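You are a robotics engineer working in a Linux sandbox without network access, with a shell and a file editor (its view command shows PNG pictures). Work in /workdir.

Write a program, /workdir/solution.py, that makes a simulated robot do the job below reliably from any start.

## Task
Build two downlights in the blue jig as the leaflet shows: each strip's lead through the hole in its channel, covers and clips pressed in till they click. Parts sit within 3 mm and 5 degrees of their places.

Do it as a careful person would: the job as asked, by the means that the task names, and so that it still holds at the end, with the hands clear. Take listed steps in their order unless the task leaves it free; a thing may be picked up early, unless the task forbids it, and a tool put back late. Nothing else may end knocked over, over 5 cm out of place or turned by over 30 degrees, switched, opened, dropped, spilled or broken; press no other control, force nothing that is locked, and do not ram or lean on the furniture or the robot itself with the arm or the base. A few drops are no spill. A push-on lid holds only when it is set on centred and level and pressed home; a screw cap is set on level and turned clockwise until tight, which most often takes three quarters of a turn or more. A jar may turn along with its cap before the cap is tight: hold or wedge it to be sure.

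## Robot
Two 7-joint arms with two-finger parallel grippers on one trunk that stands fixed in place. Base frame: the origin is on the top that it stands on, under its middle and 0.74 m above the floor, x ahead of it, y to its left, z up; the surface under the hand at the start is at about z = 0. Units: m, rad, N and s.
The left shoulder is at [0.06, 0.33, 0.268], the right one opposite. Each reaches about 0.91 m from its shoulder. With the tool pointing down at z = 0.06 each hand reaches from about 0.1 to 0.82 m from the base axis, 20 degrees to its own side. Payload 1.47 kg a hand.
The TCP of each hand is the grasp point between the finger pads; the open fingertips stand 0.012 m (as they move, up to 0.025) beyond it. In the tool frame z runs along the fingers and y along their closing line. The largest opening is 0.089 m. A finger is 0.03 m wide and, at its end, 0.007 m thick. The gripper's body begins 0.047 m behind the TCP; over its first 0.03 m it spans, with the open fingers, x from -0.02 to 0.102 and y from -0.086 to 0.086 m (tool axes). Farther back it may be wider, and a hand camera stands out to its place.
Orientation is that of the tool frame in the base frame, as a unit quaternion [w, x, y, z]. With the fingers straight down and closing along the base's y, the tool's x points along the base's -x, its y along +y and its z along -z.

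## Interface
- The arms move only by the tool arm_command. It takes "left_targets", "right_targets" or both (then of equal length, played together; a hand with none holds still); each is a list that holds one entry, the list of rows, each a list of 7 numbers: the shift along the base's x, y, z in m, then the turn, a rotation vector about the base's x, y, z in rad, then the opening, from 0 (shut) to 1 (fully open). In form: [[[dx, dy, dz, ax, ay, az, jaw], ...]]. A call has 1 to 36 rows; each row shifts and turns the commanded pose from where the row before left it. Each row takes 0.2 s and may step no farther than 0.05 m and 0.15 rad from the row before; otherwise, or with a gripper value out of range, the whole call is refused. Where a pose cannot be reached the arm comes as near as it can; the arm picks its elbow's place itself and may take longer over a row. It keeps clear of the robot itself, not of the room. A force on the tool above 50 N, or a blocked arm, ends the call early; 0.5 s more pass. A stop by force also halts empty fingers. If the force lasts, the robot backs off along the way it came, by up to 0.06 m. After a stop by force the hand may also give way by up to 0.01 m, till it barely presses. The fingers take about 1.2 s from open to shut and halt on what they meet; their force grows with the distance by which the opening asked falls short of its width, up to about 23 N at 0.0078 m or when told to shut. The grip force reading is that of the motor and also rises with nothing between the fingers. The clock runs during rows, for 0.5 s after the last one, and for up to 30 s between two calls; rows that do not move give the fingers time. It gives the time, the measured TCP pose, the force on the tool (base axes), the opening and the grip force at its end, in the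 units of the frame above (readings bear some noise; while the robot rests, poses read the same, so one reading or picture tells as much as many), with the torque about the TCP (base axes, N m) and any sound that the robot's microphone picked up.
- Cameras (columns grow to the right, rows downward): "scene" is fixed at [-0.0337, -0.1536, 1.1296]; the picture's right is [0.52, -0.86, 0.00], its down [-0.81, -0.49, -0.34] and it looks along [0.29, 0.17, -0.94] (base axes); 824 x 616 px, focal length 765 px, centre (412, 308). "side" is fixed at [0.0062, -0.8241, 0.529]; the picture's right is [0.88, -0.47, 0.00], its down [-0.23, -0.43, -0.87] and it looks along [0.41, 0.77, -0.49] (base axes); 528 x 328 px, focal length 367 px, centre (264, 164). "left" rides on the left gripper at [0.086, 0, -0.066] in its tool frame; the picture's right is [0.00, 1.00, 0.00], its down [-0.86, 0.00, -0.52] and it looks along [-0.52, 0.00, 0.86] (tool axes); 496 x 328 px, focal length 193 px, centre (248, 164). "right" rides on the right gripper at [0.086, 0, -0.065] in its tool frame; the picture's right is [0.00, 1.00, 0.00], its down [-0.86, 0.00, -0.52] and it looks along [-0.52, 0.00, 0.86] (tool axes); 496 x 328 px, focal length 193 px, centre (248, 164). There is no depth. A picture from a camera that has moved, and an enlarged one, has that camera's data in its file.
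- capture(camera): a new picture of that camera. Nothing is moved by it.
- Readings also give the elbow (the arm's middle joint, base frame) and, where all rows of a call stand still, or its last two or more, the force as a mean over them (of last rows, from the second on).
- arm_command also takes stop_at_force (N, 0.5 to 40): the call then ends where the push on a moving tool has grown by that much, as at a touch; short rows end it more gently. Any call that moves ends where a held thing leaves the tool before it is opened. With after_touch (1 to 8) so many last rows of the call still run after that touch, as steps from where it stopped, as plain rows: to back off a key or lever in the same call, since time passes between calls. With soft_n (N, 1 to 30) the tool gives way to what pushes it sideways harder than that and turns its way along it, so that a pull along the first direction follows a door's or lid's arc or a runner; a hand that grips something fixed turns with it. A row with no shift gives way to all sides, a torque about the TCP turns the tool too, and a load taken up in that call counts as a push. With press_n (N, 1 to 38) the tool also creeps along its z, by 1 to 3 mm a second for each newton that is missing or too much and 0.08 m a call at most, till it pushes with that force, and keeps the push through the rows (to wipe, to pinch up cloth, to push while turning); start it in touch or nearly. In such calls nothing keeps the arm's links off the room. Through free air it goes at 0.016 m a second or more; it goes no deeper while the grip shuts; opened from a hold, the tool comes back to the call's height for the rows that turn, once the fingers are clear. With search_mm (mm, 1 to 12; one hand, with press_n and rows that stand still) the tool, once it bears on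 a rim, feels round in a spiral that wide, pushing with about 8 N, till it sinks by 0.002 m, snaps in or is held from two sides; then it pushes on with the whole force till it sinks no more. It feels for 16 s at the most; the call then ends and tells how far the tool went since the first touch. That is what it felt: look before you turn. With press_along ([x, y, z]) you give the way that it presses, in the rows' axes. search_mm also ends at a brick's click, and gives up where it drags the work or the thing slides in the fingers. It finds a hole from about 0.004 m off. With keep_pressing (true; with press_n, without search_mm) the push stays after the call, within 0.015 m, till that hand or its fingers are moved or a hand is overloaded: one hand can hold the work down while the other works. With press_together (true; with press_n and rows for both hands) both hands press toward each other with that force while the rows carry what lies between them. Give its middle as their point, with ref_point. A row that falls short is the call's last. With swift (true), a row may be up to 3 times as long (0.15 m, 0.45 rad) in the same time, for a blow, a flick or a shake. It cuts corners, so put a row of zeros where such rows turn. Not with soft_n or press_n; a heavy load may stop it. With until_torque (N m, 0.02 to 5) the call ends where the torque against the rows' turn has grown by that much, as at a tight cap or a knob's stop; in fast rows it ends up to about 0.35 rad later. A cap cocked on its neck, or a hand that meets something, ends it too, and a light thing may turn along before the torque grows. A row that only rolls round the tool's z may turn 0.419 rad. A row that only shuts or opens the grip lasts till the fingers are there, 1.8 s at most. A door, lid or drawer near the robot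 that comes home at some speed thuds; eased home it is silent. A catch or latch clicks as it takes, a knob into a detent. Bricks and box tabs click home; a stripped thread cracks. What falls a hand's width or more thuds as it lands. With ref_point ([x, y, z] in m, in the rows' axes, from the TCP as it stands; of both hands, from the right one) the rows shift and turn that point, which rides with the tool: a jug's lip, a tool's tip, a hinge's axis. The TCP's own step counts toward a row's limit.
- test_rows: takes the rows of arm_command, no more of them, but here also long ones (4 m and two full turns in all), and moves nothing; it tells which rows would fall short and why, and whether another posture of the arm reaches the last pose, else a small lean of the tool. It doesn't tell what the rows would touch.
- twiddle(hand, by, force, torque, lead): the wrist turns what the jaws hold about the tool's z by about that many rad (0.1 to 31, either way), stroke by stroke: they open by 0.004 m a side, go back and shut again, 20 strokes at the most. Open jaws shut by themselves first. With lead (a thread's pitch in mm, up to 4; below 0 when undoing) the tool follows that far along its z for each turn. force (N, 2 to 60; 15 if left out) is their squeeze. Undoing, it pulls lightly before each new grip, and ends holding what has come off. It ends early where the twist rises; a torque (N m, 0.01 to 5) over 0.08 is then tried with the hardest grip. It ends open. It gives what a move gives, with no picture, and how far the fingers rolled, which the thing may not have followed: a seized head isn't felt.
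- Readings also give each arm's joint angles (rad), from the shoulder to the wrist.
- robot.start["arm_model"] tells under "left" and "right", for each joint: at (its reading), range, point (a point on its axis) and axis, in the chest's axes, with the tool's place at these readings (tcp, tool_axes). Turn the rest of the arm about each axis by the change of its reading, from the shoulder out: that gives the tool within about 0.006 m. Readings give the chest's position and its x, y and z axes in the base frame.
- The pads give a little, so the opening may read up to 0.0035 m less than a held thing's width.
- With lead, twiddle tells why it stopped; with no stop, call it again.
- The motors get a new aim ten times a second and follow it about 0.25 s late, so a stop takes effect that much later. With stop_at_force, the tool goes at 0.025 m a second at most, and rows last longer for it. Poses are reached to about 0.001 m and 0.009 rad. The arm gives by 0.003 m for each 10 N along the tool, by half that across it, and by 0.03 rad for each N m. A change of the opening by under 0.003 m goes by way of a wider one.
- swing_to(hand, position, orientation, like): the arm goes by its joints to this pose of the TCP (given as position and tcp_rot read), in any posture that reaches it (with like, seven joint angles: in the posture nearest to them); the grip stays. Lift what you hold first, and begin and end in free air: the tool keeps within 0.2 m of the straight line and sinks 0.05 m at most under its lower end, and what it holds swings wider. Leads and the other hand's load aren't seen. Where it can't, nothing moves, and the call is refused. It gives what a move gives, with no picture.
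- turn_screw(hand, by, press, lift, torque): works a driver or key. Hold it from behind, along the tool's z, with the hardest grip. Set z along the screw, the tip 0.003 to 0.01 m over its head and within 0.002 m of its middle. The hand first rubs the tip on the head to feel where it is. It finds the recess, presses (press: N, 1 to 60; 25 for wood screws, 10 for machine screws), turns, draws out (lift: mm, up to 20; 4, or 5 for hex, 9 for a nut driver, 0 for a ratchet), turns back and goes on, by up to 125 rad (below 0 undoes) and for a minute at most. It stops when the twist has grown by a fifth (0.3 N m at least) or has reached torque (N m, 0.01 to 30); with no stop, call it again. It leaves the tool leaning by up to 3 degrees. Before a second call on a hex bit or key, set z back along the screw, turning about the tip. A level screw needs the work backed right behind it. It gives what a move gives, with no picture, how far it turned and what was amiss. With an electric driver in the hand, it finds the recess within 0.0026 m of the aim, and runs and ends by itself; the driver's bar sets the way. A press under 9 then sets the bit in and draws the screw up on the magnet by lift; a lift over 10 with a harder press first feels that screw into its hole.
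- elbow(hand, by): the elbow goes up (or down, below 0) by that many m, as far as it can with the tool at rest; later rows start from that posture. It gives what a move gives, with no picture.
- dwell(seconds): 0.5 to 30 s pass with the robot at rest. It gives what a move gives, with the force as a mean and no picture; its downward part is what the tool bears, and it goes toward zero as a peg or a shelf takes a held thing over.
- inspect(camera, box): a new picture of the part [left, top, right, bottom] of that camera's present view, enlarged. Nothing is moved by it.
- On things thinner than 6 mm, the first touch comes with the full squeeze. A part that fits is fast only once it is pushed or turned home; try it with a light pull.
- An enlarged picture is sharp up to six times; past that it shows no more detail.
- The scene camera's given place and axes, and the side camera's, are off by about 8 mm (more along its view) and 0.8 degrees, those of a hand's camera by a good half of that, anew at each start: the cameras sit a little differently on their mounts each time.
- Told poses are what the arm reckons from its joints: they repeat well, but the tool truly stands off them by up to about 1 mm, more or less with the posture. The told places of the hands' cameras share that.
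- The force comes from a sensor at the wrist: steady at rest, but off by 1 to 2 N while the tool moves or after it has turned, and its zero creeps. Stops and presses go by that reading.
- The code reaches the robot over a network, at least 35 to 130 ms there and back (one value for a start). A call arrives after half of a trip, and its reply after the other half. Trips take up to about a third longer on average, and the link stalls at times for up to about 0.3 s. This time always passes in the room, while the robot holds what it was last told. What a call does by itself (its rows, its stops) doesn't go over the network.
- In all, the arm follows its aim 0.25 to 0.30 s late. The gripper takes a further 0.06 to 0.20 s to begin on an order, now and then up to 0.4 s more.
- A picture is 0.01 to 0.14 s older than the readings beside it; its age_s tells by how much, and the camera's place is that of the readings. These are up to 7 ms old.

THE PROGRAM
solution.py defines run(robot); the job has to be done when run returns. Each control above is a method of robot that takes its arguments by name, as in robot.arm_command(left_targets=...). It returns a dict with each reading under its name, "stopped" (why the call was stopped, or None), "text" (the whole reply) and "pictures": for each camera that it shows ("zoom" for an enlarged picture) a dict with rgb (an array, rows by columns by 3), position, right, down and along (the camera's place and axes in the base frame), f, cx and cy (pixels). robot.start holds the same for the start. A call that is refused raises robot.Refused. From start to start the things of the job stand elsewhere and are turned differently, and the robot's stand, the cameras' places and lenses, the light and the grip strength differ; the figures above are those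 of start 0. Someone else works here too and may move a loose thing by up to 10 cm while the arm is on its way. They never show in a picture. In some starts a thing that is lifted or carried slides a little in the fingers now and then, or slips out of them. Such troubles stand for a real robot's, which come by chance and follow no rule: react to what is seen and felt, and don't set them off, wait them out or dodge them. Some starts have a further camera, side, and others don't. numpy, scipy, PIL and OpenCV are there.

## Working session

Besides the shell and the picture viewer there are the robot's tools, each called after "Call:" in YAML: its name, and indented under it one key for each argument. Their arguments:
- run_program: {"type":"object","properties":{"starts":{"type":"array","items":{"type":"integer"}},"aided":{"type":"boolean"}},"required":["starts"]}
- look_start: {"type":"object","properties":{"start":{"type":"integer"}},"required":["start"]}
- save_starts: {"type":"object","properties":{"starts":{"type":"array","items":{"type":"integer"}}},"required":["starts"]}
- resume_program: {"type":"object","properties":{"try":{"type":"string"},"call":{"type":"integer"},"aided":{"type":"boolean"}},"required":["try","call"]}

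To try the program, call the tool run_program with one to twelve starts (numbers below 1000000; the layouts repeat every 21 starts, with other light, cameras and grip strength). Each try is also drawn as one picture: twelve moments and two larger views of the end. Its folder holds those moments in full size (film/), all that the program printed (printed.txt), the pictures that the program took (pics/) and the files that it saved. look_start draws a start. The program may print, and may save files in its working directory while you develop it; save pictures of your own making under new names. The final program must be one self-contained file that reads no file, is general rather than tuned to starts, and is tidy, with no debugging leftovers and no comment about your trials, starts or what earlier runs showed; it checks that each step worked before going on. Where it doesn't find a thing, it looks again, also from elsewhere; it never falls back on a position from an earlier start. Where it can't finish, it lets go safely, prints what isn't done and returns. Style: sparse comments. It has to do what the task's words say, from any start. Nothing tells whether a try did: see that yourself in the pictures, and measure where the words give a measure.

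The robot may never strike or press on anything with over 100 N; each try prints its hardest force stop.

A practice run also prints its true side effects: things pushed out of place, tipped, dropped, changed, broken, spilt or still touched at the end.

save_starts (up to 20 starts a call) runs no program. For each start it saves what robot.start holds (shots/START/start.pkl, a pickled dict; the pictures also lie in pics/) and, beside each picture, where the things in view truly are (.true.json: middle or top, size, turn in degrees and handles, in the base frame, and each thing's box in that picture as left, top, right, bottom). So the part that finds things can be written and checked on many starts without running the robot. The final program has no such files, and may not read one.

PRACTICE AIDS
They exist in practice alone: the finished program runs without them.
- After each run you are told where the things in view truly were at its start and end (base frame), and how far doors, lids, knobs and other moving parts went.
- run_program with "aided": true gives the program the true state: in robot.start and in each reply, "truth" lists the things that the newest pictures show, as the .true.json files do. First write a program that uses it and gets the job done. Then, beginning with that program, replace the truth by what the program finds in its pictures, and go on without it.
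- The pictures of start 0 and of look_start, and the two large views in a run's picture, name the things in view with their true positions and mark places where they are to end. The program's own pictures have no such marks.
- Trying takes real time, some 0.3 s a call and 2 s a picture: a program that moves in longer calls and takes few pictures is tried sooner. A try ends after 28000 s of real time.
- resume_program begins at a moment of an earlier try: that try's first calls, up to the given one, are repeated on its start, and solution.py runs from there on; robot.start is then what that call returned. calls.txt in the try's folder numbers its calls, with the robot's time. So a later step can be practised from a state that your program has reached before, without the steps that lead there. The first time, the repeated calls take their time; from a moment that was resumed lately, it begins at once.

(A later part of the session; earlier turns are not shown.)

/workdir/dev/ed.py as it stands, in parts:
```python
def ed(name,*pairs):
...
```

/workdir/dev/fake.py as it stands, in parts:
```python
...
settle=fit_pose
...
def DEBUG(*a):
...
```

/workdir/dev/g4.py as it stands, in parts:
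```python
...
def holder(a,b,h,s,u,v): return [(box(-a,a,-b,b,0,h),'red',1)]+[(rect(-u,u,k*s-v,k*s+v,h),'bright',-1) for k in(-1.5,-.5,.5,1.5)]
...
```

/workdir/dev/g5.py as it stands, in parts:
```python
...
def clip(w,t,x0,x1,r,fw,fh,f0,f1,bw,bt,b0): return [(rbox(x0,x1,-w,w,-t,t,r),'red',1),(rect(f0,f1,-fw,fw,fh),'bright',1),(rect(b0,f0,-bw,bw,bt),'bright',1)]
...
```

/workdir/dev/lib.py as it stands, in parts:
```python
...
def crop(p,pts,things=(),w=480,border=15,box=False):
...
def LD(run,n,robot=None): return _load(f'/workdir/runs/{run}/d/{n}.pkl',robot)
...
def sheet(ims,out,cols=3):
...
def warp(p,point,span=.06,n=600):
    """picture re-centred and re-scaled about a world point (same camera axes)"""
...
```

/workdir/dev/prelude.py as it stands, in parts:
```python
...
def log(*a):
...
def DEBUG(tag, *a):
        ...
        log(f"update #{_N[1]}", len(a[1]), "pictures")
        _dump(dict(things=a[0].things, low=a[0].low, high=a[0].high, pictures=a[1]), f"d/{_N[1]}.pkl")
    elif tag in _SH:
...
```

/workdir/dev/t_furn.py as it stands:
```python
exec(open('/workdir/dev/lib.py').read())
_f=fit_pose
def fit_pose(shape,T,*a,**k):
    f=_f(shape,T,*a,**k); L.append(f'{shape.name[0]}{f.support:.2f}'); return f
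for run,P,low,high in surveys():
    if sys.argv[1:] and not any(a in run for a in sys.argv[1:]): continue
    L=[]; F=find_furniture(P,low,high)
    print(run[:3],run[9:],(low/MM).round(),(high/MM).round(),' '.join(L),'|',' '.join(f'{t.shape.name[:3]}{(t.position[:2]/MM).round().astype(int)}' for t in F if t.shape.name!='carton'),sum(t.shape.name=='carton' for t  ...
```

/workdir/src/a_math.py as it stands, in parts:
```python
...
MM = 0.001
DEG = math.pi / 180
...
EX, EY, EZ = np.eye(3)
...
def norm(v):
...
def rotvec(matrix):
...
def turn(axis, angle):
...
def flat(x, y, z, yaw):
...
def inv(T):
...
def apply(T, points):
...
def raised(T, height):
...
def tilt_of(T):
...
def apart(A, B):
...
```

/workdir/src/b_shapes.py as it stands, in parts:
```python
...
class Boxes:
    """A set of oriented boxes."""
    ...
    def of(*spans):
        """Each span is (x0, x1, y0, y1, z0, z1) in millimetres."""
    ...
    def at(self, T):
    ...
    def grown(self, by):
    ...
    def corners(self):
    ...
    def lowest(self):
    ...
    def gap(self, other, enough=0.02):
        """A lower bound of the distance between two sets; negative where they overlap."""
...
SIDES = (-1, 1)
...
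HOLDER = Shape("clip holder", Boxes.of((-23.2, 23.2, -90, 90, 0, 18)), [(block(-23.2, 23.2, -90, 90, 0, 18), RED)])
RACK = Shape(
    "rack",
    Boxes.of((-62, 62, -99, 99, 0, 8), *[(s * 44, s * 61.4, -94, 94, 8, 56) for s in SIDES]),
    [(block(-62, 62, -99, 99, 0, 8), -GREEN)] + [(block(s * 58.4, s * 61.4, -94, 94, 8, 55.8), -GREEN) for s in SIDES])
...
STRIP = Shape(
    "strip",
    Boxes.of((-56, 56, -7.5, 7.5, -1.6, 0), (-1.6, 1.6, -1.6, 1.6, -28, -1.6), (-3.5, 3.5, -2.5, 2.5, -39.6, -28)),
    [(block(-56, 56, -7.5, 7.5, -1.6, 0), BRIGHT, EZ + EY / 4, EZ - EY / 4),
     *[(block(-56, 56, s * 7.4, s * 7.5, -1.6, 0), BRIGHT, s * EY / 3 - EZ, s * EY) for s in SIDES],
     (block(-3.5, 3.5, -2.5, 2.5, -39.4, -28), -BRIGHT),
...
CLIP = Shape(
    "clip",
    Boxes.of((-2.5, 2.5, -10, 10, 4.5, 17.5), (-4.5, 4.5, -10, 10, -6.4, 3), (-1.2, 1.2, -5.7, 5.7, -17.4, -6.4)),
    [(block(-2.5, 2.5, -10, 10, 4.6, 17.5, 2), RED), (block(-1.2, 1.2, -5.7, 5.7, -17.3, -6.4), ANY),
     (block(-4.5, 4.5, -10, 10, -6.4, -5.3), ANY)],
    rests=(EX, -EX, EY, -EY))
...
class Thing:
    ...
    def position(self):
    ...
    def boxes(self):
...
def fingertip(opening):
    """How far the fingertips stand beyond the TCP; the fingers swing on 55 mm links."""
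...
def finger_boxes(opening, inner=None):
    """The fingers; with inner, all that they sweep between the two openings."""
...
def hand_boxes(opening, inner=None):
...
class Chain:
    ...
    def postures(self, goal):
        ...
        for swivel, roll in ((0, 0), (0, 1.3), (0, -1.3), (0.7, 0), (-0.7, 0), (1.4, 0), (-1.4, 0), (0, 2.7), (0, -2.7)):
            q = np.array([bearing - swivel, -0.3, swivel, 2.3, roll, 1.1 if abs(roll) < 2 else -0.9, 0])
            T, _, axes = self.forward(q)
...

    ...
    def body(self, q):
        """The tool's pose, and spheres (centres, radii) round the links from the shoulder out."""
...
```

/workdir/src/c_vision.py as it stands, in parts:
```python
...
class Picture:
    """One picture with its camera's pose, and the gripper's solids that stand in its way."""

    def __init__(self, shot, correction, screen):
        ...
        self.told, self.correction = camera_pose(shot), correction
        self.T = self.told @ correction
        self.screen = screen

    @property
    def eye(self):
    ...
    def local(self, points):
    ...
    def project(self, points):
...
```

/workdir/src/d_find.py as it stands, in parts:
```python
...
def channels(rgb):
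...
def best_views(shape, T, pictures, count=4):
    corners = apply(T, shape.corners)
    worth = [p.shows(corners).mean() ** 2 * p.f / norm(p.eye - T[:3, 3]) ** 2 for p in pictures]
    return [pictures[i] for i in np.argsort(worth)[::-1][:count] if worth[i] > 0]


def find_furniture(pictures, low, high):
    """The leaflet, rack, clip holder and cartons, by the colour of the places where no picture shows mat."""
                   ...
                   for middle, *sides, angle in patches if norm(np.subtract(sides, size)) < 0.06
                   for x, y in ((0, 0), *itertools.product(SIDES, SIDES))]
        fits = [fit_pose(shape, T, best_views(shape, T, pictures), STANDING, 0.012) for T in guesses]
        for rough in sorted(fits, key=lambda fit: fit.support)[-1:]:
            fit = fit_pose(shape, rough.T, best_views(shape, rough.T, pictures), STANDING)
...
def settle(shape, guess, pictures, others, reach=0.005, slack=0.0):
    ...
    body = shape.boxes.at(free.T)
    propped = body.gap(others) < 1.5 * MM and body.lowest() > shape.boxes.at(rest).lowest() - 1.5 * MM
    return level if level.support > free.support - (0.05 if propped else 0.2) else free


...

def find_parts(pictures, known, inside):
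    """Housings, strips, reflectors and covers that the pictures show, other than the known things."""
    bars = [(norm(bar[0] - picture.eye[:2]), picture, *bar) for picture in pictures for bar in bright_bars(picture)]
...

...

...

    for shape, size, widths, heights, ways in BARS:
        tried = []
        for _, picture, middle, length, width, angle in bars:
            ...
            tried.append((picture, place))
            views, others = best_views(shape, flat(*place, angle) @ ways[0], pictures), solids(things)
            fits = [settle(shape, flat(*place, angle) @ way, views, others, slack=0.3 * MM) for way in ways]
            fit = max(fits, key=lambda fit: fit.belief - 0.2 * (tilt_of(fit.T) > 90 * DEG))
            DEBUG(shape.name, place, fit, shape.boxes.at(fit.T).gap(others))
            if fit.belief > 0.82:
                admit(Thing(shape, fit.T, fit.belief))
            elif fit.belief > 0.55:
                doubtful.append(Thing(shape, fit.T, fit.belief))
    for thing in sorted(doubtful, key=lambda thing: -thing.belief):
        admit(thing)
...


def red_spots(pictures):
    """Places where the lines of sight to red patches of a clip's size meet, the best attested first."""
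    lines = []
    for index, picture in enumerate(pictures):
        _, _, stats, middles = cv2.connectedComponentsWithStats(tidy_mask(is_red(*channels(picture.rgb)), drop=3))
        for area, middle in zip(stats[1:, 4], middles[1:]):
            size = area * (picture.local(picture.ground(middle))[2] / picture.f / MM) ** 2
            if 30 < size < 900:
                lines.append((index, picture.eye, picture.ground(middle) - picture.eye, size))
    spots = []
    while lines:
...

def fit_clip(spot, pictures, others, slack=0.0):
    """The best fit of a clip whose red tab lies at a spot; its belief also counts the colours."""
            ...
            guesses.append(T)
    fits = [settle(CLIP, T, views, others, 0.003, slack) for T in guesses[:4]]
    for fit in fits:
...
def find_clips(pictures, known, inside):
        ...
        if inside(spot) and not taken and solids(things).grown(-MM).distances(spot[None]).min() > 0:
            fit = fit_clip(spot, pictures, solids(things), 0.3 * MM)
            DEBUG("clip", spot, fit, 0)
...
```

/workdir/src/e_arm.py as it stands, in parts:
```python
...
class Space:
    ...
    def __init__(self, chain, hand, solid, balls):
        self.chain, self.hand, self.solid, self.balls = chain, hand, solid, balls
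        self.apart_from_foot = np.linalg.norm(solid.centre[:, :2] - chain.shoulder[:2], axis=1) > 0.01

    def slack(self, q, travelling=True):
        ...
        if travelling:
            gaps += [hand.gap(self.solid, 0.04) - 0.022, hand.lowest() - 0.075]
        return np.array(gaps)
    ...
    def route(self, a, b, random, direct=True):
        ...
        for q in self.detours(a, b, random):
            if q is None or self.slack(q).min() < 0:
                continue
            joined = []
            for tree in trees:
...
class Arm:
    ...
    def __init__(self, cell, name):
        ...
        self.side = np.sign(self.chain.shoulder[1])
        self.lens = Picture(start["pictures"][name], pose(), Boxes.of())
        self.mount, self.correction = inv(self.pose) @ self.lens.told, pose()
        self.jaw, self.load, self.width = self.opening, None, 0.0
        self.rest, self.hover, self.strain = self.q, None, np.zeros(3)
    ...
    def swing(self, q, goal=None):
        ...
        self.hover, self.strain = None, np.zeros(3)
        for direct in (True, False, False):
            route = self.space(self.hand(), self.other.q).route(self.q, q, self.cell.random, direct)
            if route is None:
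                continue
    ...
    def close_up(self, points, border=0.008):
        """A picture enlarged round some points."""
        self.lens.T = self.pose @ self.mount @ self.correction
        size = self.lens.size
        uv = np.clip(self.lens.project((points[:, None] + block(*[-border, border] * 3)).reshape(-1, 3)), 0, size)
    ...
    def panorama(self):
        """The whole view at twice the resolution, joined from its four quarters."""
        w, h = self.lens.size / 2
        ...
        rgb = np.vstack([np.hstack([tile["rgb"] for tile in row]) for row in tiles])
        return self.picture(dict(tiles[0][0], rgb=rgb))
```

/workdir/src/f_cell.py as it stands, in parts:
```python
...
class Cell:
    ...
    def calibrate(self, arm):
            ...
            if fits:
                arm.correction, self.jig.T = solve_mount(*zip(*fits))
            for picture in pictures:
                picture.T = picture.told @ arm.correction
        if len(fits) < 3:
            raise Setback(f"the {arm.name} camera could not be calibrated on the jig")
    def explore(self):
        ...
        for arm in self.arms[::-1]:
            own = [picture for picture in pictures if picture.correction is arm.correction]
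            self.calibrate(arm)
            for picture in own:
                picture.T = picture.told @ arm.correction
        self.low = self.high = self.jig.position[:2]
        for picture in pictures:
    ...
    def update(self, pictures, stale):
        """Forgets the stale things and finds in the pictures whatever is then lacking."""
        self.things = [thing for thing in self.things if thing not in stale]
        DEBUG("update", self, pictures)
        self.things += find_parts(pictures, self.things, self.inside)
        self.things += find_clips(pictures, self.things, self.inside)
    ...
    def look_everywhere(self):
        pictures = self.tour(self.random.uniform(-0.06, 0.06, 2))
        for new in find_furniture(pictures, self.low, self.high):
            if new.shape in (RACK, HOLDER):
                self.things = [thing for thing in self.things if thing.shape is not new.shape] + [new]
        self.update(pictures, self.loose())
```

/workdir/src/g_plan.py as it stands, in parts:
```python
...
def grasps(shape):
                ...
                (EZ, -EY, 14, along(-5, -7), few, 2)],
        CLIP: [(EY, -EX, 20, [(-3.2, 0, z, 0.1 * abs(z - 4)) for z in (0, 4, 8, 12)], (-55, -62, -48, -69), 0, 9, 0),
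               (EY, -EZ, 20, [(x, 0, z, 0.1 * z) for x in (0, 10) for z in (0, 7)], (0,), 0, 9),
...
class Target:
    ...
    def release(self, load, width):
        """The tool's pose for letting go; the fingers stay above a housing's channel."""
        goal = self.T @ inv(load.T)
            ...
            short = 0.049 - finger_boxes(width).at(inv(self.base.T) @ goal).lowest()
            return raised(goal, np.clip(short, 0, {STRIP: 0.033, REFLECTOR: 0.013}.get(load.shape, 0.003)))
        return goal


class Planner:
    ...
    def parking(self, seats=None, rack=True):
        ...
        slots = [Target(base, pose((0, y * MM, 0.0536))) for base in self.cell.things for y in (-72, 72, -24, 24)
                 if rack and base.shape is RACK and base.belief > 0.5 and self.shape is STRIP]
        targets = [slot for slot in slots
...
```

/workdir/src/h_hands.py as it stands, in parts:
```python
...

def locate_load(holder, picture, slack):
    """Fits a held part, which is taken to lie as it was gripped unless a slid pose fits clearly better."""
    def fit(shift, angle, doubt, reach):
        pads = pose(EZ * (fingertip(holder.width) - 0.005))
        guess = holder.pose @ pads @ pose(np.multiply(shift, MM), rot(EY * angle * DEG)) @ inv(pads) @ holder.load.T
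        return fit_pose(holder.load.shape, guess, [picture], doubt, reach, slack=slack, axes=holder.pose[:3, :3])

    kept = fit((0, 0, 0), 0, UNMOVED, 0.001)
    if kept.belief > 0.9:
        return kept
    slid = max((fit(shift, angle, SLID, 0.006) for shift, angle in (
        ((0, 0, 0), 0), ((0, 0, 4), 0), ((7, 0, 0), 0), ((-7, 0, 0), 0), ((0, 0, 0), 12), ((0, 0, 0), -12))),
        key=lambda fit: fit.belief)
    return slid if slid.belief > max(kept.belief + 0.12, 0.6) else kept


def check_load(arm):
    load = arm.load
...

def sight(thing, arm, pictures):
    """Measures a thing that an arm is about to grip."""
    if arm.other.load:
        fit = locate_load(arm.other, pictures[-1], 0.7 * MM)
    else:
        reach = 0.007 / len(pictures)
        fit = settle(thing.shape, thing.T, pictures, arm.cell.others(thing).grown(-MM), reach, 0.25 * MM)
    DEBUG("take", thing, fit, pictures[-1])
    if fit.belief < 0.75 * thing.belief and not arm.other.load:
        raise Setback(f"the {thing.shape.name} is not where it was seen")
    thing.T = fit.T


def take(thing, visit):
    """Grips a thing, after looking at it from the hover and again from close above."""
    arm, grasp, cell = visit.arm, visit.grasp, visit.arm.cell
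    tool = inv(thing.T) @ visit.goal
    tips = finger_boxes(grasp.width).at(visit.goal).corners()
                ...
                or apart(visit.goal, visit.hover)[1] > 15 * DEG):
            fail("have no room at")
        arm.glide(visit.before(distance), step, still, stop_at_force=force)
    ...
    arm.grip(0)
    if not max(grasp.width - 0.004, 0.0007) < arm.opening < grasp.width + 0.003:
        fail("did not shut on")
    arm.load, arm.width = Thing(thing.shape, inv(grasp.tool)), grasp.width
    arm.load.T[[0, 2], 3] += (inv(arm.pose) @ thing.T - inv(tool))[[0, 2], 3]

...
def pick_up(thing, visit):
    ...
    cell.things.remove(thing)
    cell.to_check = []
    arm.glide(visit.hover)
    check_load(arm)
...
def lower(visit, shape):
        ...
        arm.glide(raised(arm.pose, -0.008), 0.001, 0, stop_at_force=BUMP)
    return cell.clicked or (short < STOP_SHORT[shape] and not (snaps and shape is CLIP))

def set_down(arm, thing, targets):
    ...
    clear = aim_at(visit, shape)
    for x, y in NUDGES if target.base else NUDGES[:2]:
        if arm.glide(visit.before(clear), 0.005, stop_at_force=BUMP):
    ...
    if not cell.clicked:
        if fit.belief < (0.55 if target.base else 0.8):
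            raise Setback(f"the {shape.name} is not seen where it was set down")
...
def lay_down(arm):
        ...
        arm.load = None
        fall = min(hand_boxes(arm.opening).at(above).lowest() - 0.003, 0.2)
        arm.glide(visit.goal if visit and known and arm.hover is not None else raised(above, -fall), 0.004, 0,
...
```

View /workdir/v/s.png

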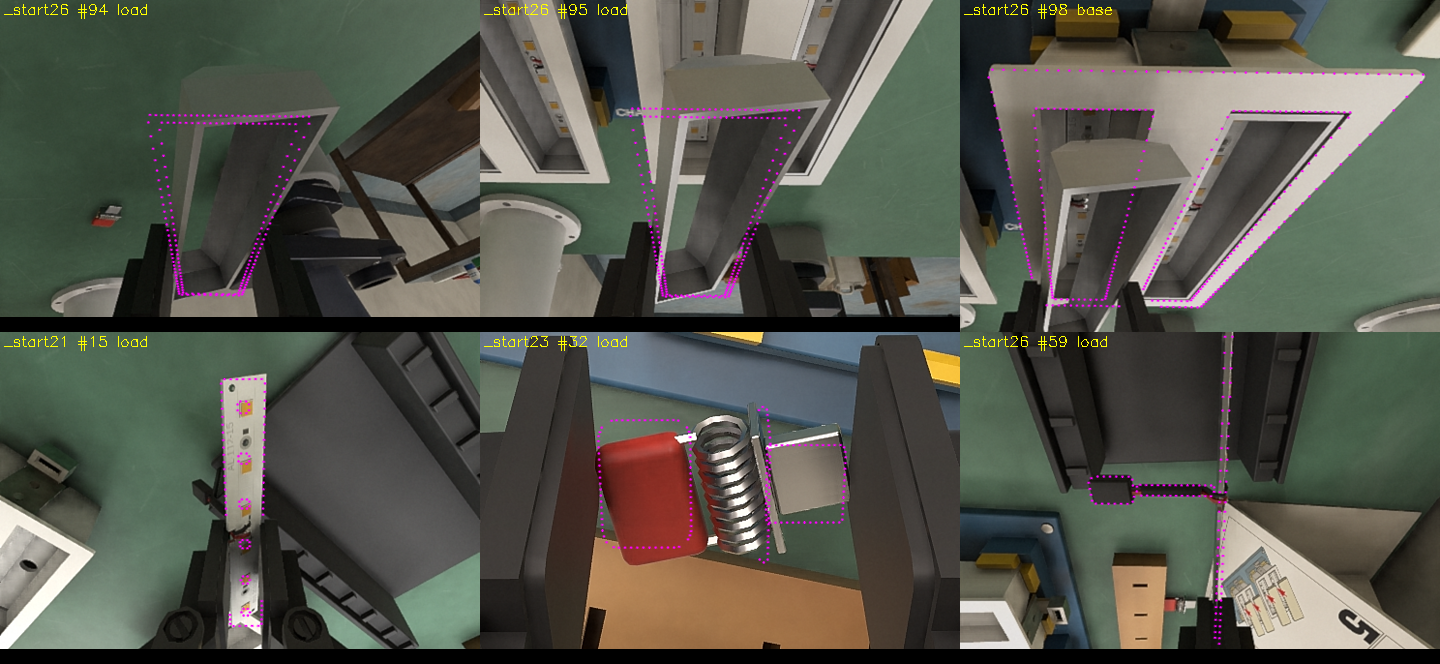

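```bash
cd /workdir && cat dev/ed.py && cat > /tmp/e1.py <<'E'
exec(open('/workdir/dev/ed.py').read())
ed('c_','''    """One picture with its camera's pose, and the gripper's solids that stand in its way."""''',
'''    """One picture with its camera's pose, the gripper's solids that stand in its way, and enlarged details."""''',
'''        self.T = self.told @ correction
        self.screen = screen

''','''        self.screen, self.details = screen, []

    @property
    def T(self):
        return self.told @ self.correction

''')
ed('d_','''    corners = apply(T, shape.corners)
    worth =''','''    corners = apply(T, shape.corners)
    pictures = [next((d for d in p.details if d.frames(d.project(corners)).all()), p) for p in pictures]
    worth =''',
'''def find_parts(pictures, known, inside):
    """Housings, strips, reflectors and covers that the pictures show, other than the known things."""''',
'''def find_parts(pictures, known, inside, former=()):
    """Housings, strips, reflectors and covers that the pictures show, other than the known things."""''',
'''    for shape, size, widths, heights, ways in BARS:
''','''    def examine(shape, guesses):
        views, others = best_views(shape, guesses[0], pictures), solids(things)
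        fits = [settle(shape, guess, views, others, slack=0.3 * MM) for guess in guesses]
        fit = max(fits, key=lambda fit: fit.belief - 0.2 * (tilt_of(fit.T) > 90 * DEG))
        DEBUG(shape.name, guesses[0][:3, 3], fit, shape.boxes.at(fit.T).gap(others))
        if fit.belief > 0.82:
            admit(Thing(shape, fit.T, fit.belief))
        elif fit.belief > 0.55:
            doubtful.append(Thing(shape, fit.T, fit.belief))

    for old in former:
        if old.shape is not CLIP:
            examine(old.shape, [old.T])
    for shape, size, widths, heights, ways in BARS:
''',
'''            views, others = best_views(shape, flat(*place, angle) @ ways[0], pictures), solids(things)
            fits = [settle(shape, flat(*place, angle) @ way, views, others, slack=0.3 * MM) for way in ways]
            fit = max(fits, key=lambda fit: fit.belief - 0.2 * (tilt_of(fit.T) > 90 * DEG))
            DEBUG(shape.name, place, fit, shape.boxes.at(fit.T).gap(others))
            if fit.belief > 0.82:
                admit(Thing(shape, fit.T, fit.belief))
            elif fit.belief > 0.55:
                doubtful.append(Thing(shape, fit.T, fit.belief))
''','''            examine(shape, [flat(*place, angle) @ way for way in ways])
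''',
'''def red_spots(pictures):
    """Places where the lines of sight to red patches of a clip's size meet, the best attested first."""
    lines = []
    for index, picture in enumerate(pictures):
        _, _, stats, middles = cv2.connectedComponentsWithStats(tidy_mask(is_red(*channels(picture.rgb)), drop=3))
        for area, middle in zip(stats[1:, 4], middles[1:]):
            size = area * (picture.local(picture.ground(middle))[2] / picture.f / MM) ** 2
            if 30 < size < 900:
                lines.append((index, picture.eye, picture.ground(middle) - picture.eye, size))
''','''def red_patches(picture):
    """Red patches of a clip's size, as they fall on the bench: middle, and area in square millimetres."""
    _, _, stats, middles = cv2.connectedComponentsWithStats(tidy_mask(is_red(*channels(picture.rgb)), drop=3))
    for area, place in zip(stats[1:, 4], picture.ground(middles[1:])):
        size = area * (picture.local(place)[2] / picture.f / MM) ** 2
        if 30 < size < 900:
            yield place, size


def red_spots(pictures):
    """Places where the lines of sight to red patches meet, the best attested first."""
    lines = [(index, picture.eye, place - picture.eye, size)
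             for index, picture in enumerate(pictures) for place, size in red_patches(picture)]
''',
'''def fit_clip(spot, pictures, others, slack=0.0):''','''def fit_clip(spot, pictures, others):''',
'''others, 0.003, slack) for T in guesses[:4]]''','''others, 0.003, 0.5 * MM) for T in guesses[:4]]''',
'''fit_clip(spot, pictures, solids(things), 0.3 * MM)''','''fit_clip(spot, pictures, solids(things))''',
'''    propped = body.gap(others) < 1.5 * MM and''','''    propped = body.gap(others) < 3 * MM and''')
ed('e_','''        self.lens.T = self.pose @ self.mount @ self.correction
''','''        self.lens.told = self.pose @ self.mount
''',
'''        self.lens = Picture(start["pictures"][name], pose(), Boxes.of())
        self.mount, self.correction = inv(self.pose) @ self.lens.told, pose()
''','''        self.correction = pose()
        self.lens = Picture(start["pictures"][name], self.correction, Boxes.of())
        self.mount = inv(self.pose) @ self.lens.told
''',
'''        """The whole view at twice the resolution, joined from its four quarters."""''',
'''        """The whole view at twice the resolution, joined from its four quarters, with close-ups of red patches."""''',
'''        return self.picture(dict(tiles[0][0], rgb=rgb))''',
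'''        picture = self.picture(dict(tiles[0][0], rgb=rgb))
        for place, _ in red_patches(picture):
            if (len(picture.details) < 4 and self.cell.inside(place) and norm(place - picture.eye) < 0.48
                    and not any(detail.frames(detail.project(place), 70) for detail in picture.details)):
                picture.details.append(self.close_up(place[None]))
        return picture''',
'''        self.apart_from_foot =''','''        self.margin = 0.022
        self.apart_from_foot =''',
'''hand.gap(self.solid, 0.04) - 0.022,''','''hand.gap(self.solid, 0.04) - self.margin,''',
'''        for direct in (True, False, False):
            route = self.space(self.hand(), self.other.q).route(self.q, q, self.cell.random, direct)
''','''        space = self.space(self.hand(), self.other.q)
        for direct, space.margin in ((True, 0.022), (False, 0.015), (False, 0.008)):
            route = space.route(self.q, q, self.cell.random, direct)
''',
'''            if q is None or self.slack(q).min() < 0:
                continue
            joined''','''            if q is None or self.slack(q).min() < 0:
                continue
            joined''')
ed('f_','''                arm.correction, self.jig.T = solve_mount(*zip(*fits))
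            for picture in pictures:
                picture.T = picture.told @ arm.correction
''','''                arm.correction[:], self.jig.T = solve_mount(*zip(*fits))
''',
'''            own = [picture for picture in pictures if picture.correction is arm.correction]
            self.calibrate(arm)
            for picture in own:
                picture.T = picture.told @ arm.correction
''','''            self.calibrate(arm)
''',
'''find_parts(pictures, self.things, self.inside)''','''find_parts(pictures, self.things, self.inside, stale)''')
E
python3 /tmp/e1.py; sed -n 244,254p src/b_shapes.py; grep -n "\.T = " dev/*.py | head; cat dev/t_find.py; cat dev/fake.py | head -60
```

```text
def ed(name,*pairs):
    import glob
    f,=glob.glob(f'/workdir/src/{name}*.py'); s=open(f).read()
    for a,b in zip(pairs[::2],pairs[1::2]):
        assert s.count(a)==1,(s.count(a),a)
        s=s.replace(a,b)
    open(f,'w').write(s)

class Chain:
    """Kinematics of one arm."""

    def __init__(self, start, hand):
        model = start["arm_model"][hand]
        chest = pose(start["chest position"], rot(rotvec(np.array(start["chest axes"]).T)))
        self.at = np.array(model["at"])
        margin = np.array([0.15, 0.1, 0.15, 0.06, 0.15, 0.12, 0.2])
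        self.low, self.high = np.array(model["range"]).T + [margin, -margin]
        points = apply(chest, model["point"])
dev/collect1.py:361:        self.shape, self.T = shape, T
dev/collect1.py:497:        self.T = self.told @ correction
exec(open('/workdir/dev/lib.py').read())
LOGD=[]
def DEBUG(n,p,f,g): LOGD.append((n,p,f,g))
W={}; IM=[]
for s in list(map(int,sys.argv[1:])) or S5:
    ps,J=stitched(s); t0=time.time(); LOGD.clear()
    c=np.array([x for p in ps for x in mat_corners(p)]); lo,hi=c.min(0),c.max(0)
    F=[Thing(JIG,J),Thing(Shape("stand",Boxes.join([STAND]+[ARM_FOOT.at(pose((.06,y,0))) for y in (-.33,.33)])),pose())]+find_furniture(ps,lo,hi); t1=time.time()
    P=find_parts(ps,F,lambda p:(p[:2]>lo).all() and (p[:2]<hi).all()); P+=find_clips(ps,F+P,lambda p:(p[:2]>lo).all() and (p[:2]<hi).all()); IM+=[crop(best_views(CLIP,t.T,ps)[0],t.position+block(-1,1,-1,1,-.1,.1)*.024,[t],180,2,True) for t in P if t.shape is CLIP]; t2=time.time()
    acc=[f.belief for n,p,f,g in LOGD if any(f.T is x.T for x in P)]; rej=[(round(f.belief,2),n) for n,p,f,g in LOGD if not any(x.shape.name==n and norm(x.position-f.T[:3,3])<.01 for x in P)]
    print(s,"".join(t.shape.name[:2] for t in F),[sum(t.shape is k for t in P) for k in PARTS],round(t1-t0,1),round(t2-t1,1),len(LOGD),'min acc',np.sort(acc)[:3].round(2),'max rej',sorted(rej)[-2:])
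    W[s]=(lo,hi,[(t.shape.name,t.T,t.shape.boxes.half) for t in F+P])
    for t in alltruth(s):
        n=t['name'].split()[-1]; c=[x for x in P if x.shape.name==n]
        if not c: continue
        x=min(c,key=lambda x:norm(centre(x)-t['centre'])); e=(centre(x)-t['centre'])*1000; dt=tilt_of(x.T)/DEG-t['tilt']
        if norm(e)>3 or abs(dt)>6:
            print('  OFF',n,t['centre'],t['tilt'],e.round(1),round(dt,1),[(round(f.belief,2),round(tilt_of(f.T)/DEG)) for m,p,f,g in LOGD if m==n and norm(p-t['centre'])<.04])
if len(W)==12: pickle.dump(W,open('dev/worlds.pkl','wb'))
mont('v/a.png',IM,8)
# kinematic stand-in for planner checks
exec(open('/workdir/dev/lib.py').read())
class Fake:
    class Refused(Exception): pass
    def __init__(s,i):
        s.start=START(i); s.s=dict(s.start,text='',stopped=None); s.ch={h:Chain(s.start,h) for h in HANDS}; s.swings=0
    def set(s,h,q):
        T=s.ch[h].forward(q)[0]; s.s=dict(s.s,**{h+'_position':T[:3,3],h+'_tcp_rot':to_quaternion(T[:3,:3]),h+'_joint angles':q}); return s.s
    def swing_to(s,hand,position,orientation,like): s.swings+=1; return s.set(hand,np.array(like))
    def dwell(s,seconds): return s.s
    def arm_command(s,**k):
        h='left' if 'left_targets' in k else 'right'; R=np.array(k[h+'_targets'][0]); q=np.array(s.s[h+'_joint angles']); T=s.ch[h].forward(q)[0]; d=R.sum(0)
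        q2=s.ch[h].solve(pose(T[:3,3]+d[:3],rot(d[3:6])@T[:3,:3]),q)
        if q2 is None: print('   ROW FAIL',q); q2=q
        s.s[h+'_gripper_width']=R[-1,6]*FULL_OPENING or s.w[h]
        return s.set(h,q2)
class FF:
    def __init__(s,T): s.T=T; s.support=s.belief=1; s.count=99
def fit_pose(shape,guess,*a,**k): return FF(guess)
settle=fit_pose
Cell.look_round=Cell.look_everywhere=lambda *a:OUT.append('LOOK')
Arm.close_up=lambda *a,**k:None
_take=take
def take(thing,visit):
    visit.arm.robot.w[visit.arm.name]=visit.grasp.width
    OUT.append(f"{thing.shape.name[:2]}{visit.arm.name[0].upper()}{visit.cost:.1f}"+('' if visit.grasp.firm else f'w{visit.grasp.width*1000:.0f}')); _take(thing,visit)
_lower=lower
def lower(visit,shape):
    _lower(visit,shape); b=visit.target.base
    visit.arm.cell.clicked=bool(b and shape in SNAPPING)
    if not b or b.shape is RACK: OUT[-1]+='>aside'
    if not b:
        T=visit.target.T; up=max((T[:3,:3]@u for u in shape.rests[:2 if shape is CLIP else 1]),key=lambda u:u[2]); T=pose(T[:3,3],aligning(up,EZ)@T[:3,:3]); visit.target.seat=raised(T,-shape.boxes.at(T).lowest())
    return True
_lay=lay_down
def lay_down(arm):
    OUT.append('LAYDOWN'); load=arm.load; g=arm.grip
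    def grip(o): arm.cell.things.append(Thing(load.shape,arm.pose@load.T)); g(o)
    arm.grip=grip; _lay(arm); del arm.grip; arm.cell.to_check=[]
    if OUT.count('LAYDOWN')>2: raise KeyboardInterrupt
Logged=Fake
def DEBUG(*a):
    if a[0]=='checkpoint': _dump(a[1],f'/tmp/fail{s}.pkl')
    if a[0]=='SETBACK': OUT.append(str(a[1])); raise KeyboardInterrupt
W=pickle.load(open('/workdir/dev/worlds.pkl','rb')); SH={s.name:s for s in (JIG,RACK,HOLDER,LEAFLET,*PARTS)}
def world(s):
    r=Fake(s%21 if s%21<20 else 0); r.w={}; c=Cell(r); c.low,c.high,th=W[s]
    c.things+=[Thing(SH.get(n) or Shape(n,Boxes(h*[0,0,1],np.eye(3)[None],h)),T) for n,T,h in th if n!='stand']; c.jig=c.things[1]; c.choose_rests(); Cell.explore=lambda c:None
    return c
def built(s):
    c=world(s); f=Fitter(c)
    for shape in PARTS:
        bases=[c.jig] if shape is HOUSING else [t for t in c.fitted if t.shape is HOUSING]
        f.open_seats[shape]=seats=[Target(b,pose(np.array(SEATS[shape])*[k,k,1]*MM)) for b in bases for k in SIDES]
        if shape is not CLIP:
            for t in c.loose(shape): t.T=seats.pop().T; c.fitted.append(t)
    return f
if __name__=='__main__':
  for s in list(map(int,sys.argv[1:])) or W:
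    OUT=[]; c=world(s); t0=time.time()
```

```bash
cd /workdir && cat > /tmp/e2.py <<'E'
exec(open('/workdir/dev/ed.py').read())
ed('b_','''        points = apply(chest, model["point"])
''','''        self.low[5], self.high[5] = 0.12, 2.4  # the wrist neither flips nor folds
        points = apply(chest, model["point"])
''',"roll, 1.1 if abs(roll) < 2 else -0.9, 0]","roll, 1.1, 0]")
s=open('/workdir/src/h_hands.py').read()
a=s.index('def locate_load'); b=s.index('def check_load')
s=s[:a]+'''def locate_load(holder, picture, slack):
    """Fits a held part, which is taken to lie as it was gripped unless a slid or cocked pose fits clearly better."""
    def fit(change, doubt, reach):
        pads = pose(EZ * (fingertip(holder.width) - 0.005))
        guess = holder.pose @ pads @ change @ inv(pads) @ holder.load.T
        return fit_pose(holder.load.shape, guess, [picture], doubt, reach, slack=slack, axes=holder.pose[:3, :3])

    best = fit(pose(), UNMOVED, 0.001)
    for changes, doubt, enough in ((SLIDES, SLID, 0.9), (COCKINGS, COCKED, 0.6)):
        if best.belief < enough:
            moved = max((fit(change, doubt, 0.006) for change in changes), key=lambda fit: fit.belief)
            if moved.belief > max(best.belief + 0.12, min(best.belief + 0.35, 0.75)):
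                best = moved
    return best


'''+s[b:]
a=s.index('def sight'); b=s.index('def take')
s=s[:a]+'''def sight(thing, arm, pictures):
    """Measures a thing that an arm is about to grip."""
    if arm.other.load:
        fit = locate_load(arm.other, pictures[-1], 0.7 * MM)
    else:
        others = arm.cell.others(thing).grown(-MM)
        fit = max((fit_pose(thing.shape, thing.T, pictures, STANDING, reach / len(pictures), others, 0.25 * MM)
                   for reach in (0.003, 0.007)), key=lambda fit: fit.belief)
    DEBUG("take", thing, fit, pictures[-1])
    plain = thing.shape is not CLIP and tilt_of(thing.T) < 10 * DEG
    if fit.belief > (0.72 if plain else 0.52) * thing.belief:
        thing.T = fit.T
    elif len(pictures) == 1 and not arm.other.load:
        raise Setback(f"the {thing.shape.name} is not where it was seen")


'''+s[b:]
open('/workdir/src/h_hands.py','w').write(s)
ed('h_','''LEVEL = ''','''COCKED = spread((1, 0.5, 1), (10, 3, 10))
SLIDES = [pose(), pose(EZ * 0.004), *(pose(EX * s * 0.007) for s in SIDES),
          *(turn(EY, s * angle * DEG) for s in SIDES for angle in (12, 25))]
COCKINGS = [turn(EX, roll * DEG) @ turn(EZ, yaw * DEG) for roll in (0, 14, -14) for yaw in (0, 6, -6)]
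LEVEL = ''',
'''            fail("have no room at")''','''            cell.to_check = []
            fail("have no room at")''',
'''    if not max(grasp.width - 0.004, 0.0007) < arm.opening < grasp.width + 0.003:
        fail("did not shut on")
    arm.load, arm.width = Thing(thing.shape, inv(grasp.tool)), grasp.width
''','''    askew = abs(arm.opening - grasp.width) > 0.0035
    if arm.opening < 0.0007 or (askew and (grasp.firm or arm.opening > visit.opening - 0.002)):
        fail("did not shut on")
    arm.load, arm.width = Thing(thing.shape, inv(grasp.tool)), round(arm.opening, 3) if askew else grasp.width
''',
'''    return cell.clicked or (short <''','''    return cell.clicked or not visit.target.base or (short <''',
'''    for x, y in NUDGES if target.base else NUDGES[:2]:''','''    for x, y in NUDGES:''',
'''(0.55 if target.base else 0.8)''','''(0.55 if target.base else 0.72)''',
'''        fall = min(hand_boxes(arm.opening).at(above).lowest() - 0.003, 0.2)''',
'''        fall = hand_boxes(arm.opening).at(above).lowest() - 0.003''')
ed('g_','''        """The tool's pose for letting go; the fingers stay above a housing's channel."""''',
'''        """The tool's pose for letting go; the fingers stay above a housing's channel and above the bench."""''',
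'''.get(load.shape, 0.003)))
        return goal
''','''.get(load.shape, 0.003)))
        return raised(goal, np.clip(1.2 * MM - finger_boxes(width).at(goal).lowest(), 0, 0.003))
''')
ed('f_','''        self.things = [thing for thing in self.things if thing not in stale]
''','''        racks = {thing.shape: thing for thing in find_furniture(pictures, self.low, self.high)
                 if thing.shape in (RACK, HOLDER) and thing.belief > 0.5}
        self.things = [t for t in self.things if t not in stale and t.shape not in racks] + list(racks.values())
''','''        pictures = self.tour(self.random.uniform(-0.06, 0.06, 2))
        for new in find_furniture(pictures, self.low, self.high):
            if new.shape in (RACK, HOLDER):
                self.things = [thing for thing in self.things if thing.shape is not new.shape] + [new]
        self.update(pictures, self.loose())''','''        self.update(self.tour(self.random.uniform(-0.06, 0.06, 2)), self.loose())''')
E
python3 /tmp/e2.py; cat >> dev/lib.py <<'E'
def _set(s,d):
    if 'T' in d: d['correction']=inv(d['told'])@d.pop('T')
    d.setdefault('details',[]); s.__dict__.update(d)
Picture.__setstate__=_set
E
cat > dev/t_load.py <<'E'
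exec(open('dev/lib.py').read())
import re
class H: pass
ims=[]
for run in sorted(glob.glob('runs/'+sys.argv[1]+'*')):
    run=run[5:]; w=0
    for l in open(f'runs/{run}/log.txt'):
        m=re.search(r' w ([\d.]+)',l); w=float(m.group(1))*MM if m else w
        m=re.search(r'load #(\d+) (\w+) bel ([\d.]+)',l)
        if not m: continue
        n=m.group(1); d=LD(run,n); h=H(); h.pose=d['rest'][0]; h.width=w; h.load=Thing(d['shape'],inv(h.pose)@d['guess'])
        f=locate_load(h,d['picture'],0.3*MM); R=h.pose[:3,:3]; a=apart(f.T,d['T'])
        if a[0]>MM or a[1]>2*DEG:
            print(run,n,m.group(2),m.group(3),f'{f.belief:.2f}',((f.T-d['guess'])[:3,3]@R/MM).round(1),(rotvec(f.T[:3,:3]@d['guess'][:3,:3].T)@R/DEG).round())
            t=Thing(d['shape'],f.T); ims.append(crop(d['picture'],t.boxes.corners(),[t],360,300))
sheet(ims[:12],'v/s.png',4)
E
python3 dev/t_load.py 012 | head -30; python3 dev/t_furn.py 2>&1 | cut -c1-150 | tail -22
```

```text
012_start21 15 strip 0.61 0.90 [ 0.1  0.4 -1.9] [37.  2.  2.]
012_start23 32 clip 0.26 0.98 [-0.8  0.5  0.7] [  3.   1. -12.]
012_start23 33 clip 0.28 0.99 [-1.1  0.6  0.5] [  3.  -1. -12.]
012_start23 34 clip 0.25 0.97 [-0.9  0.6  0.1] [  3.   0. -12.]
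012_start26 59 strip 0.71 0.56 [0.1 0.2 0. ] [ 0. -0.  0.]
012_start26 94 reflector 0.17 0.82 [-0.2  1.6  1.1] [17. -0. -0.]
012_start26 95 reflector 0.20 0.93 [-0.2  1.5  1.2] [17. -0. -1.]
012_start26 97 reflector 0.19 0.84 [ 1.7  1.6 -1.2] [16.  1. -1.]
005 21 [-104. -500.] [692. 736.] r0.30 r0.42 r0.42 r0.20 r0.21 r0.06 r0.05 r0.02 r0.05 r0.03 r0.00 r0.00 r0.00 r0.00 r0.00 r0.43 c0.82 c0.82 c0.82 c0.
005 23 [ -56. -600.] [740. 636.] r0.79 r0.71 r0.79 r0.24 r0.23 r0.01 r0.05 r0.07 r0.05 r0.05 r0.79 c0.99 c0.98 c0.99 c0.99 c0.99 c0.99 | rac[488 306] 
005 25 [ -52. -452.] [744. 788.] r0.64 r0.64 r0.64 r0.17 r0.18 r0.64 c0.90 c0.90 c0.90 c0.21 c0.21 c0.90 | rac[491 454] cli[476 170] lea[538  87] 2
005 26 [ -52. -448.] [744. 788.] r0.56 r0.56 r0.56 r0.15 r0.15 r0.55 c0.89 c0.89 c0.86 c0.21 c0.18 c0.89 | rac[487 447] cli[476 169] lea[546 110] 2
005 27 [-104. -548.] [696. 688.] r0.51 r0.55 r0.30 r0.37 r0.08 r0.03 r0.04 r0.04 r0.04 r0.02 r0.05 r0.18 r0.23 r0.00 r0.00 r0.51 c0.78 c0.78 c0.68 c0.
005 28 [ -56. -600.] [744. 640.] r0.74 r0.74 r0.35 r0.20 r0.03 r0.74 c0.70 c0.70 c0.70 c0.70 c0.72 c0.70 | rac[493 365] cli[483  80] lea[544 -39] 2
005 30 [-104. -500.] [692. 736.] r0.50 r0.54 r0.24 r0.50 r0.24 r0.05 r0.10 r0.06 r0.05 r0.05 r0.00 r0.00 r0.00 r0.00 r0.00 r0.50 c0.82 c0.82 c0.82 c0.
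005 32 [ -52. -552.] [744. 688.] r0.77 r0.77 r0.35 r0.20 r0.03 r0.77 c0.90 c0.90 c0.90 c0.89 c0.90 c0.90 | rac[491 355] cli[476  70] lea[544  11] 2
005 33 [ -52. -648.] [744. 588.] r0.67 r0.67 r0.67 r0.21 r0.21 r0.67 c0.88 c0.87 c0.88 c0.88 c0.48 c0.88 | rac[483 284] cli[502 -33] lea[546 -82] 2
005 36 [ -52. -500.] [744. 736.] r0.67 r0.59 r0.28 r0.19 r0.02 r0.59 c0.95 c0.95 c0.92 c0.95 c0.95 c0.95 | rac[500 416] cli[475 120] lea[547  40] 2
005 37 [ -52. -552.] [744. 688.] r0.71 r0.71 r0.54 r0.18 r0.04 r0.54 c0.99 c0.99 c0.99 c0.99 c0.99 c0.99 | rac[520 363] cli[475  69] lea[544   9] 2
005 38 [-104. -648.] [692. 592.] r0.56 r0.56 r0.57 r0.14 r0.15 r0.04 r0.05 r0.05 r0.03 r0.04 r0.00 r0.05 r0.02 r0.00 r0.00 r0.56 c0.86 c0.86 c0.86 c0.
006 2 [-107. -595.] [736. 628.] r0.76 r0.76 r0.76 r0.22 r0.04 r0.02 r0.02 r0.02 r0.04 r0.03 r0.77 c0.35 c0.36 c0.36 c0.07 c0.11 c0.89 c0.90 c0.89 c0.8
006 37 [ -96. -540.] [740. 676.] r0.60 r0.47 r0.60 r0.14 r0.04 r0.60 c0.95 c0.96 c0.96 c0.31 c0.29 c0.96 | rac[520 361] cli[475  69] lea[546   9] 2
006 4 [-102. -477.] [732. 776.] r0.72 r0.60 r0.34 r0.20 r0.02 r0.60 c0.19 c0.31 c0.42 c0.12 c0.11 c0.78 c0.79 c0.79 c0.26 c0.11 c0.78 | rac[491 454] c
012 21 [-100. -602.] [688. 728.] r0.17 r0.63 r0.63 r0.12 r0.13 r0.12 r0.09 r0.06 r0.10 r0.12 r0.16 r0.15 r0.03 r0.15 r0.14 r0.63 c0.11 c0.15 c0.15 c0.
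012 23 [ -70. -594.] [728. 624.] r0.78 r0.78 r0.78 r0.24 r0.06 r0.02 r0.06 r0.03 r0.00 r0.01 r0.78 c0.92 c0.92 c0.92 c0.33 c0.33 c0.92 | rac[489 305] 
012 26 [ -65. -449.] [728. 772.] r0.73 r0.73 r0.73 r0.13 r0.03 r0.73 c0.97 c0.97 c0.97 c0.35 c0.35 c0.97 | rac[487 449] cli[476 171] lea[545 110] 2
012 28 [-100. -593.] [732. 632.] r0.78 r0.78 r0.39 r0.20 r0.05 r0.01 r0.01 r0.02 r0.00 r0.01 r0.78 c0.91 c0.91 c0.91 c0.28 c0.28 c0.91 | rac[493 365] 
012 30 [ -98. -588.] [680. 720.] r0.75 r0.75 r0.75 r0.20 r0.02 r0.75 c0.09 c0.08 c0.05 c0.08 c0.10 c0.96 c0.96 c0.96 c0.96 c0.96 c0.96 | rac[441 394] 
012 33 [ -55. -678.] [732. 576.] r0.77 r0.77 r0.77 r0.24 r0.24 r0.78 c0.93 c0.93 c0.93 c0.21 c0.22 c0.94 | rac[483 286] cli[502 -34] lea[545 -90] 2
```

View /workdir/v/s.png

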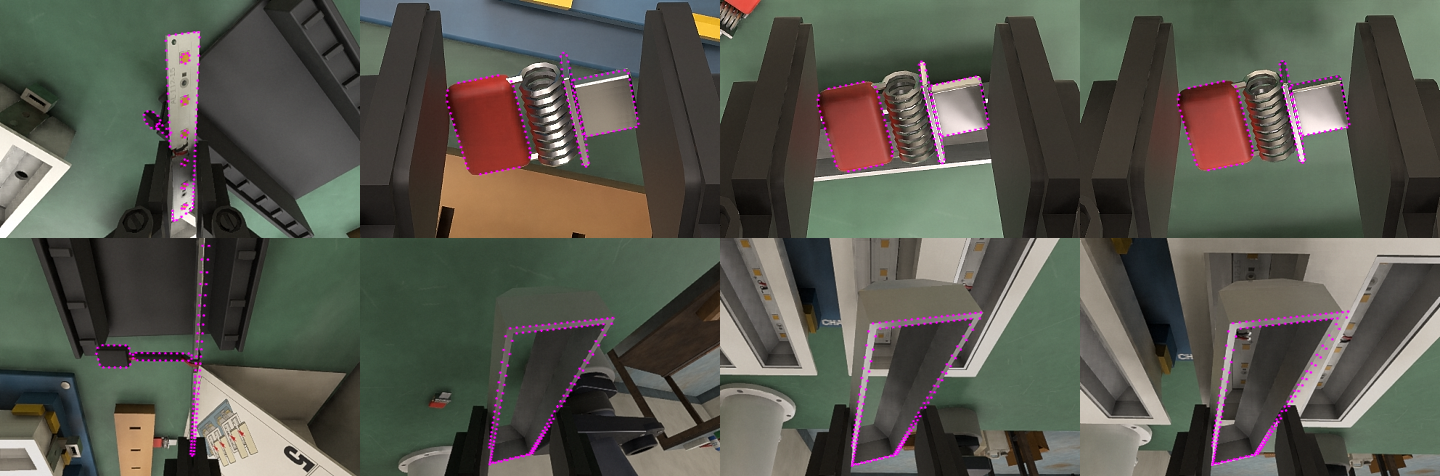

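```bash
cd /workdir && cat > /tmp/e3.py <<'E'
exec(open('/workdir/dev/ed.py').read())
ed('d_','def find_furniture(pictures, low, high):','def find_furniture(pictures, low, high, former=()):',
'''                   for x, y in ((0, 0), *itertools.product(SIDES, SIDES))]
''','''                   for x, y in ((0, 0), *itertools.product(SIDES, SIDES))]
        guesses += [thing.T for thing in former if thing.shape is shape]
''')
ed('f_','for thing in find_furniture(pictures, self.low, self.high)\n','for thing in find_furniture(pictures, self.low, self.high, self.things)\n',
'DEBUG("update", self, pictures)','DEBUG("update", self, pictures, stale)')
ed('g_','for z in (0, 4, 8, 12)], (-55','for z in (4, 8, 12)], (-55','base.belief > 0.5','base.belief > 0.45')
E
python3 /tmp/e3.py; sed -i 's/high=a\[0\].high, pictures=a\[1\])/high=a[0].high, pictures=a[1], stale=a[2])/' dev/prelude.py
cat > /tmp/t.py <<'E'
exec(open('dev/lib.py').read())
ims=[]
for run,n,pt in (('012_start26',55,(.519,.39,.016)),('012_start30',5,None),('012_start21',16,None),('012_start33',88,None)):
    d=LD(run,n); nx=LD(run,n+1); th=list(nx['things']); ins=lambda p:True
    if pt is None:
        a=find_parts(nx['pictures'],th,ins); b=d['things']+find_parts(d['pictures'],d['things'],ins)
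        m=[t for t in a if t.shape is STRIP and all(norm(t.position-x.position)>.01 for x in b)]
        print(run,[(t.position.round(3),round(tilt_of(t.T)/DEG),round(t.belief,2)) for t in m])
        if not m: continue
        pt=m[0].position
    for p in d['pictures']: ims.append(warp(p,np.array(pt),.2,330).rgb[...,::-1])
sheet(ims,'v/s.png',3)
E
python3 /tmp/t.py
```

```text
012_start30 [(array([0.444, 0.388, 0.057]), 0, 0.97), (array([0.462, 0.33 , 0.016]), 82, 0.89)]
012_start21 [(array([ 0.28 , -0.561,  0.04 ]), 0, 0.97)]
012_start33 [(array([0.431, 0.104, 0.008]), 102, 0.82)]
```

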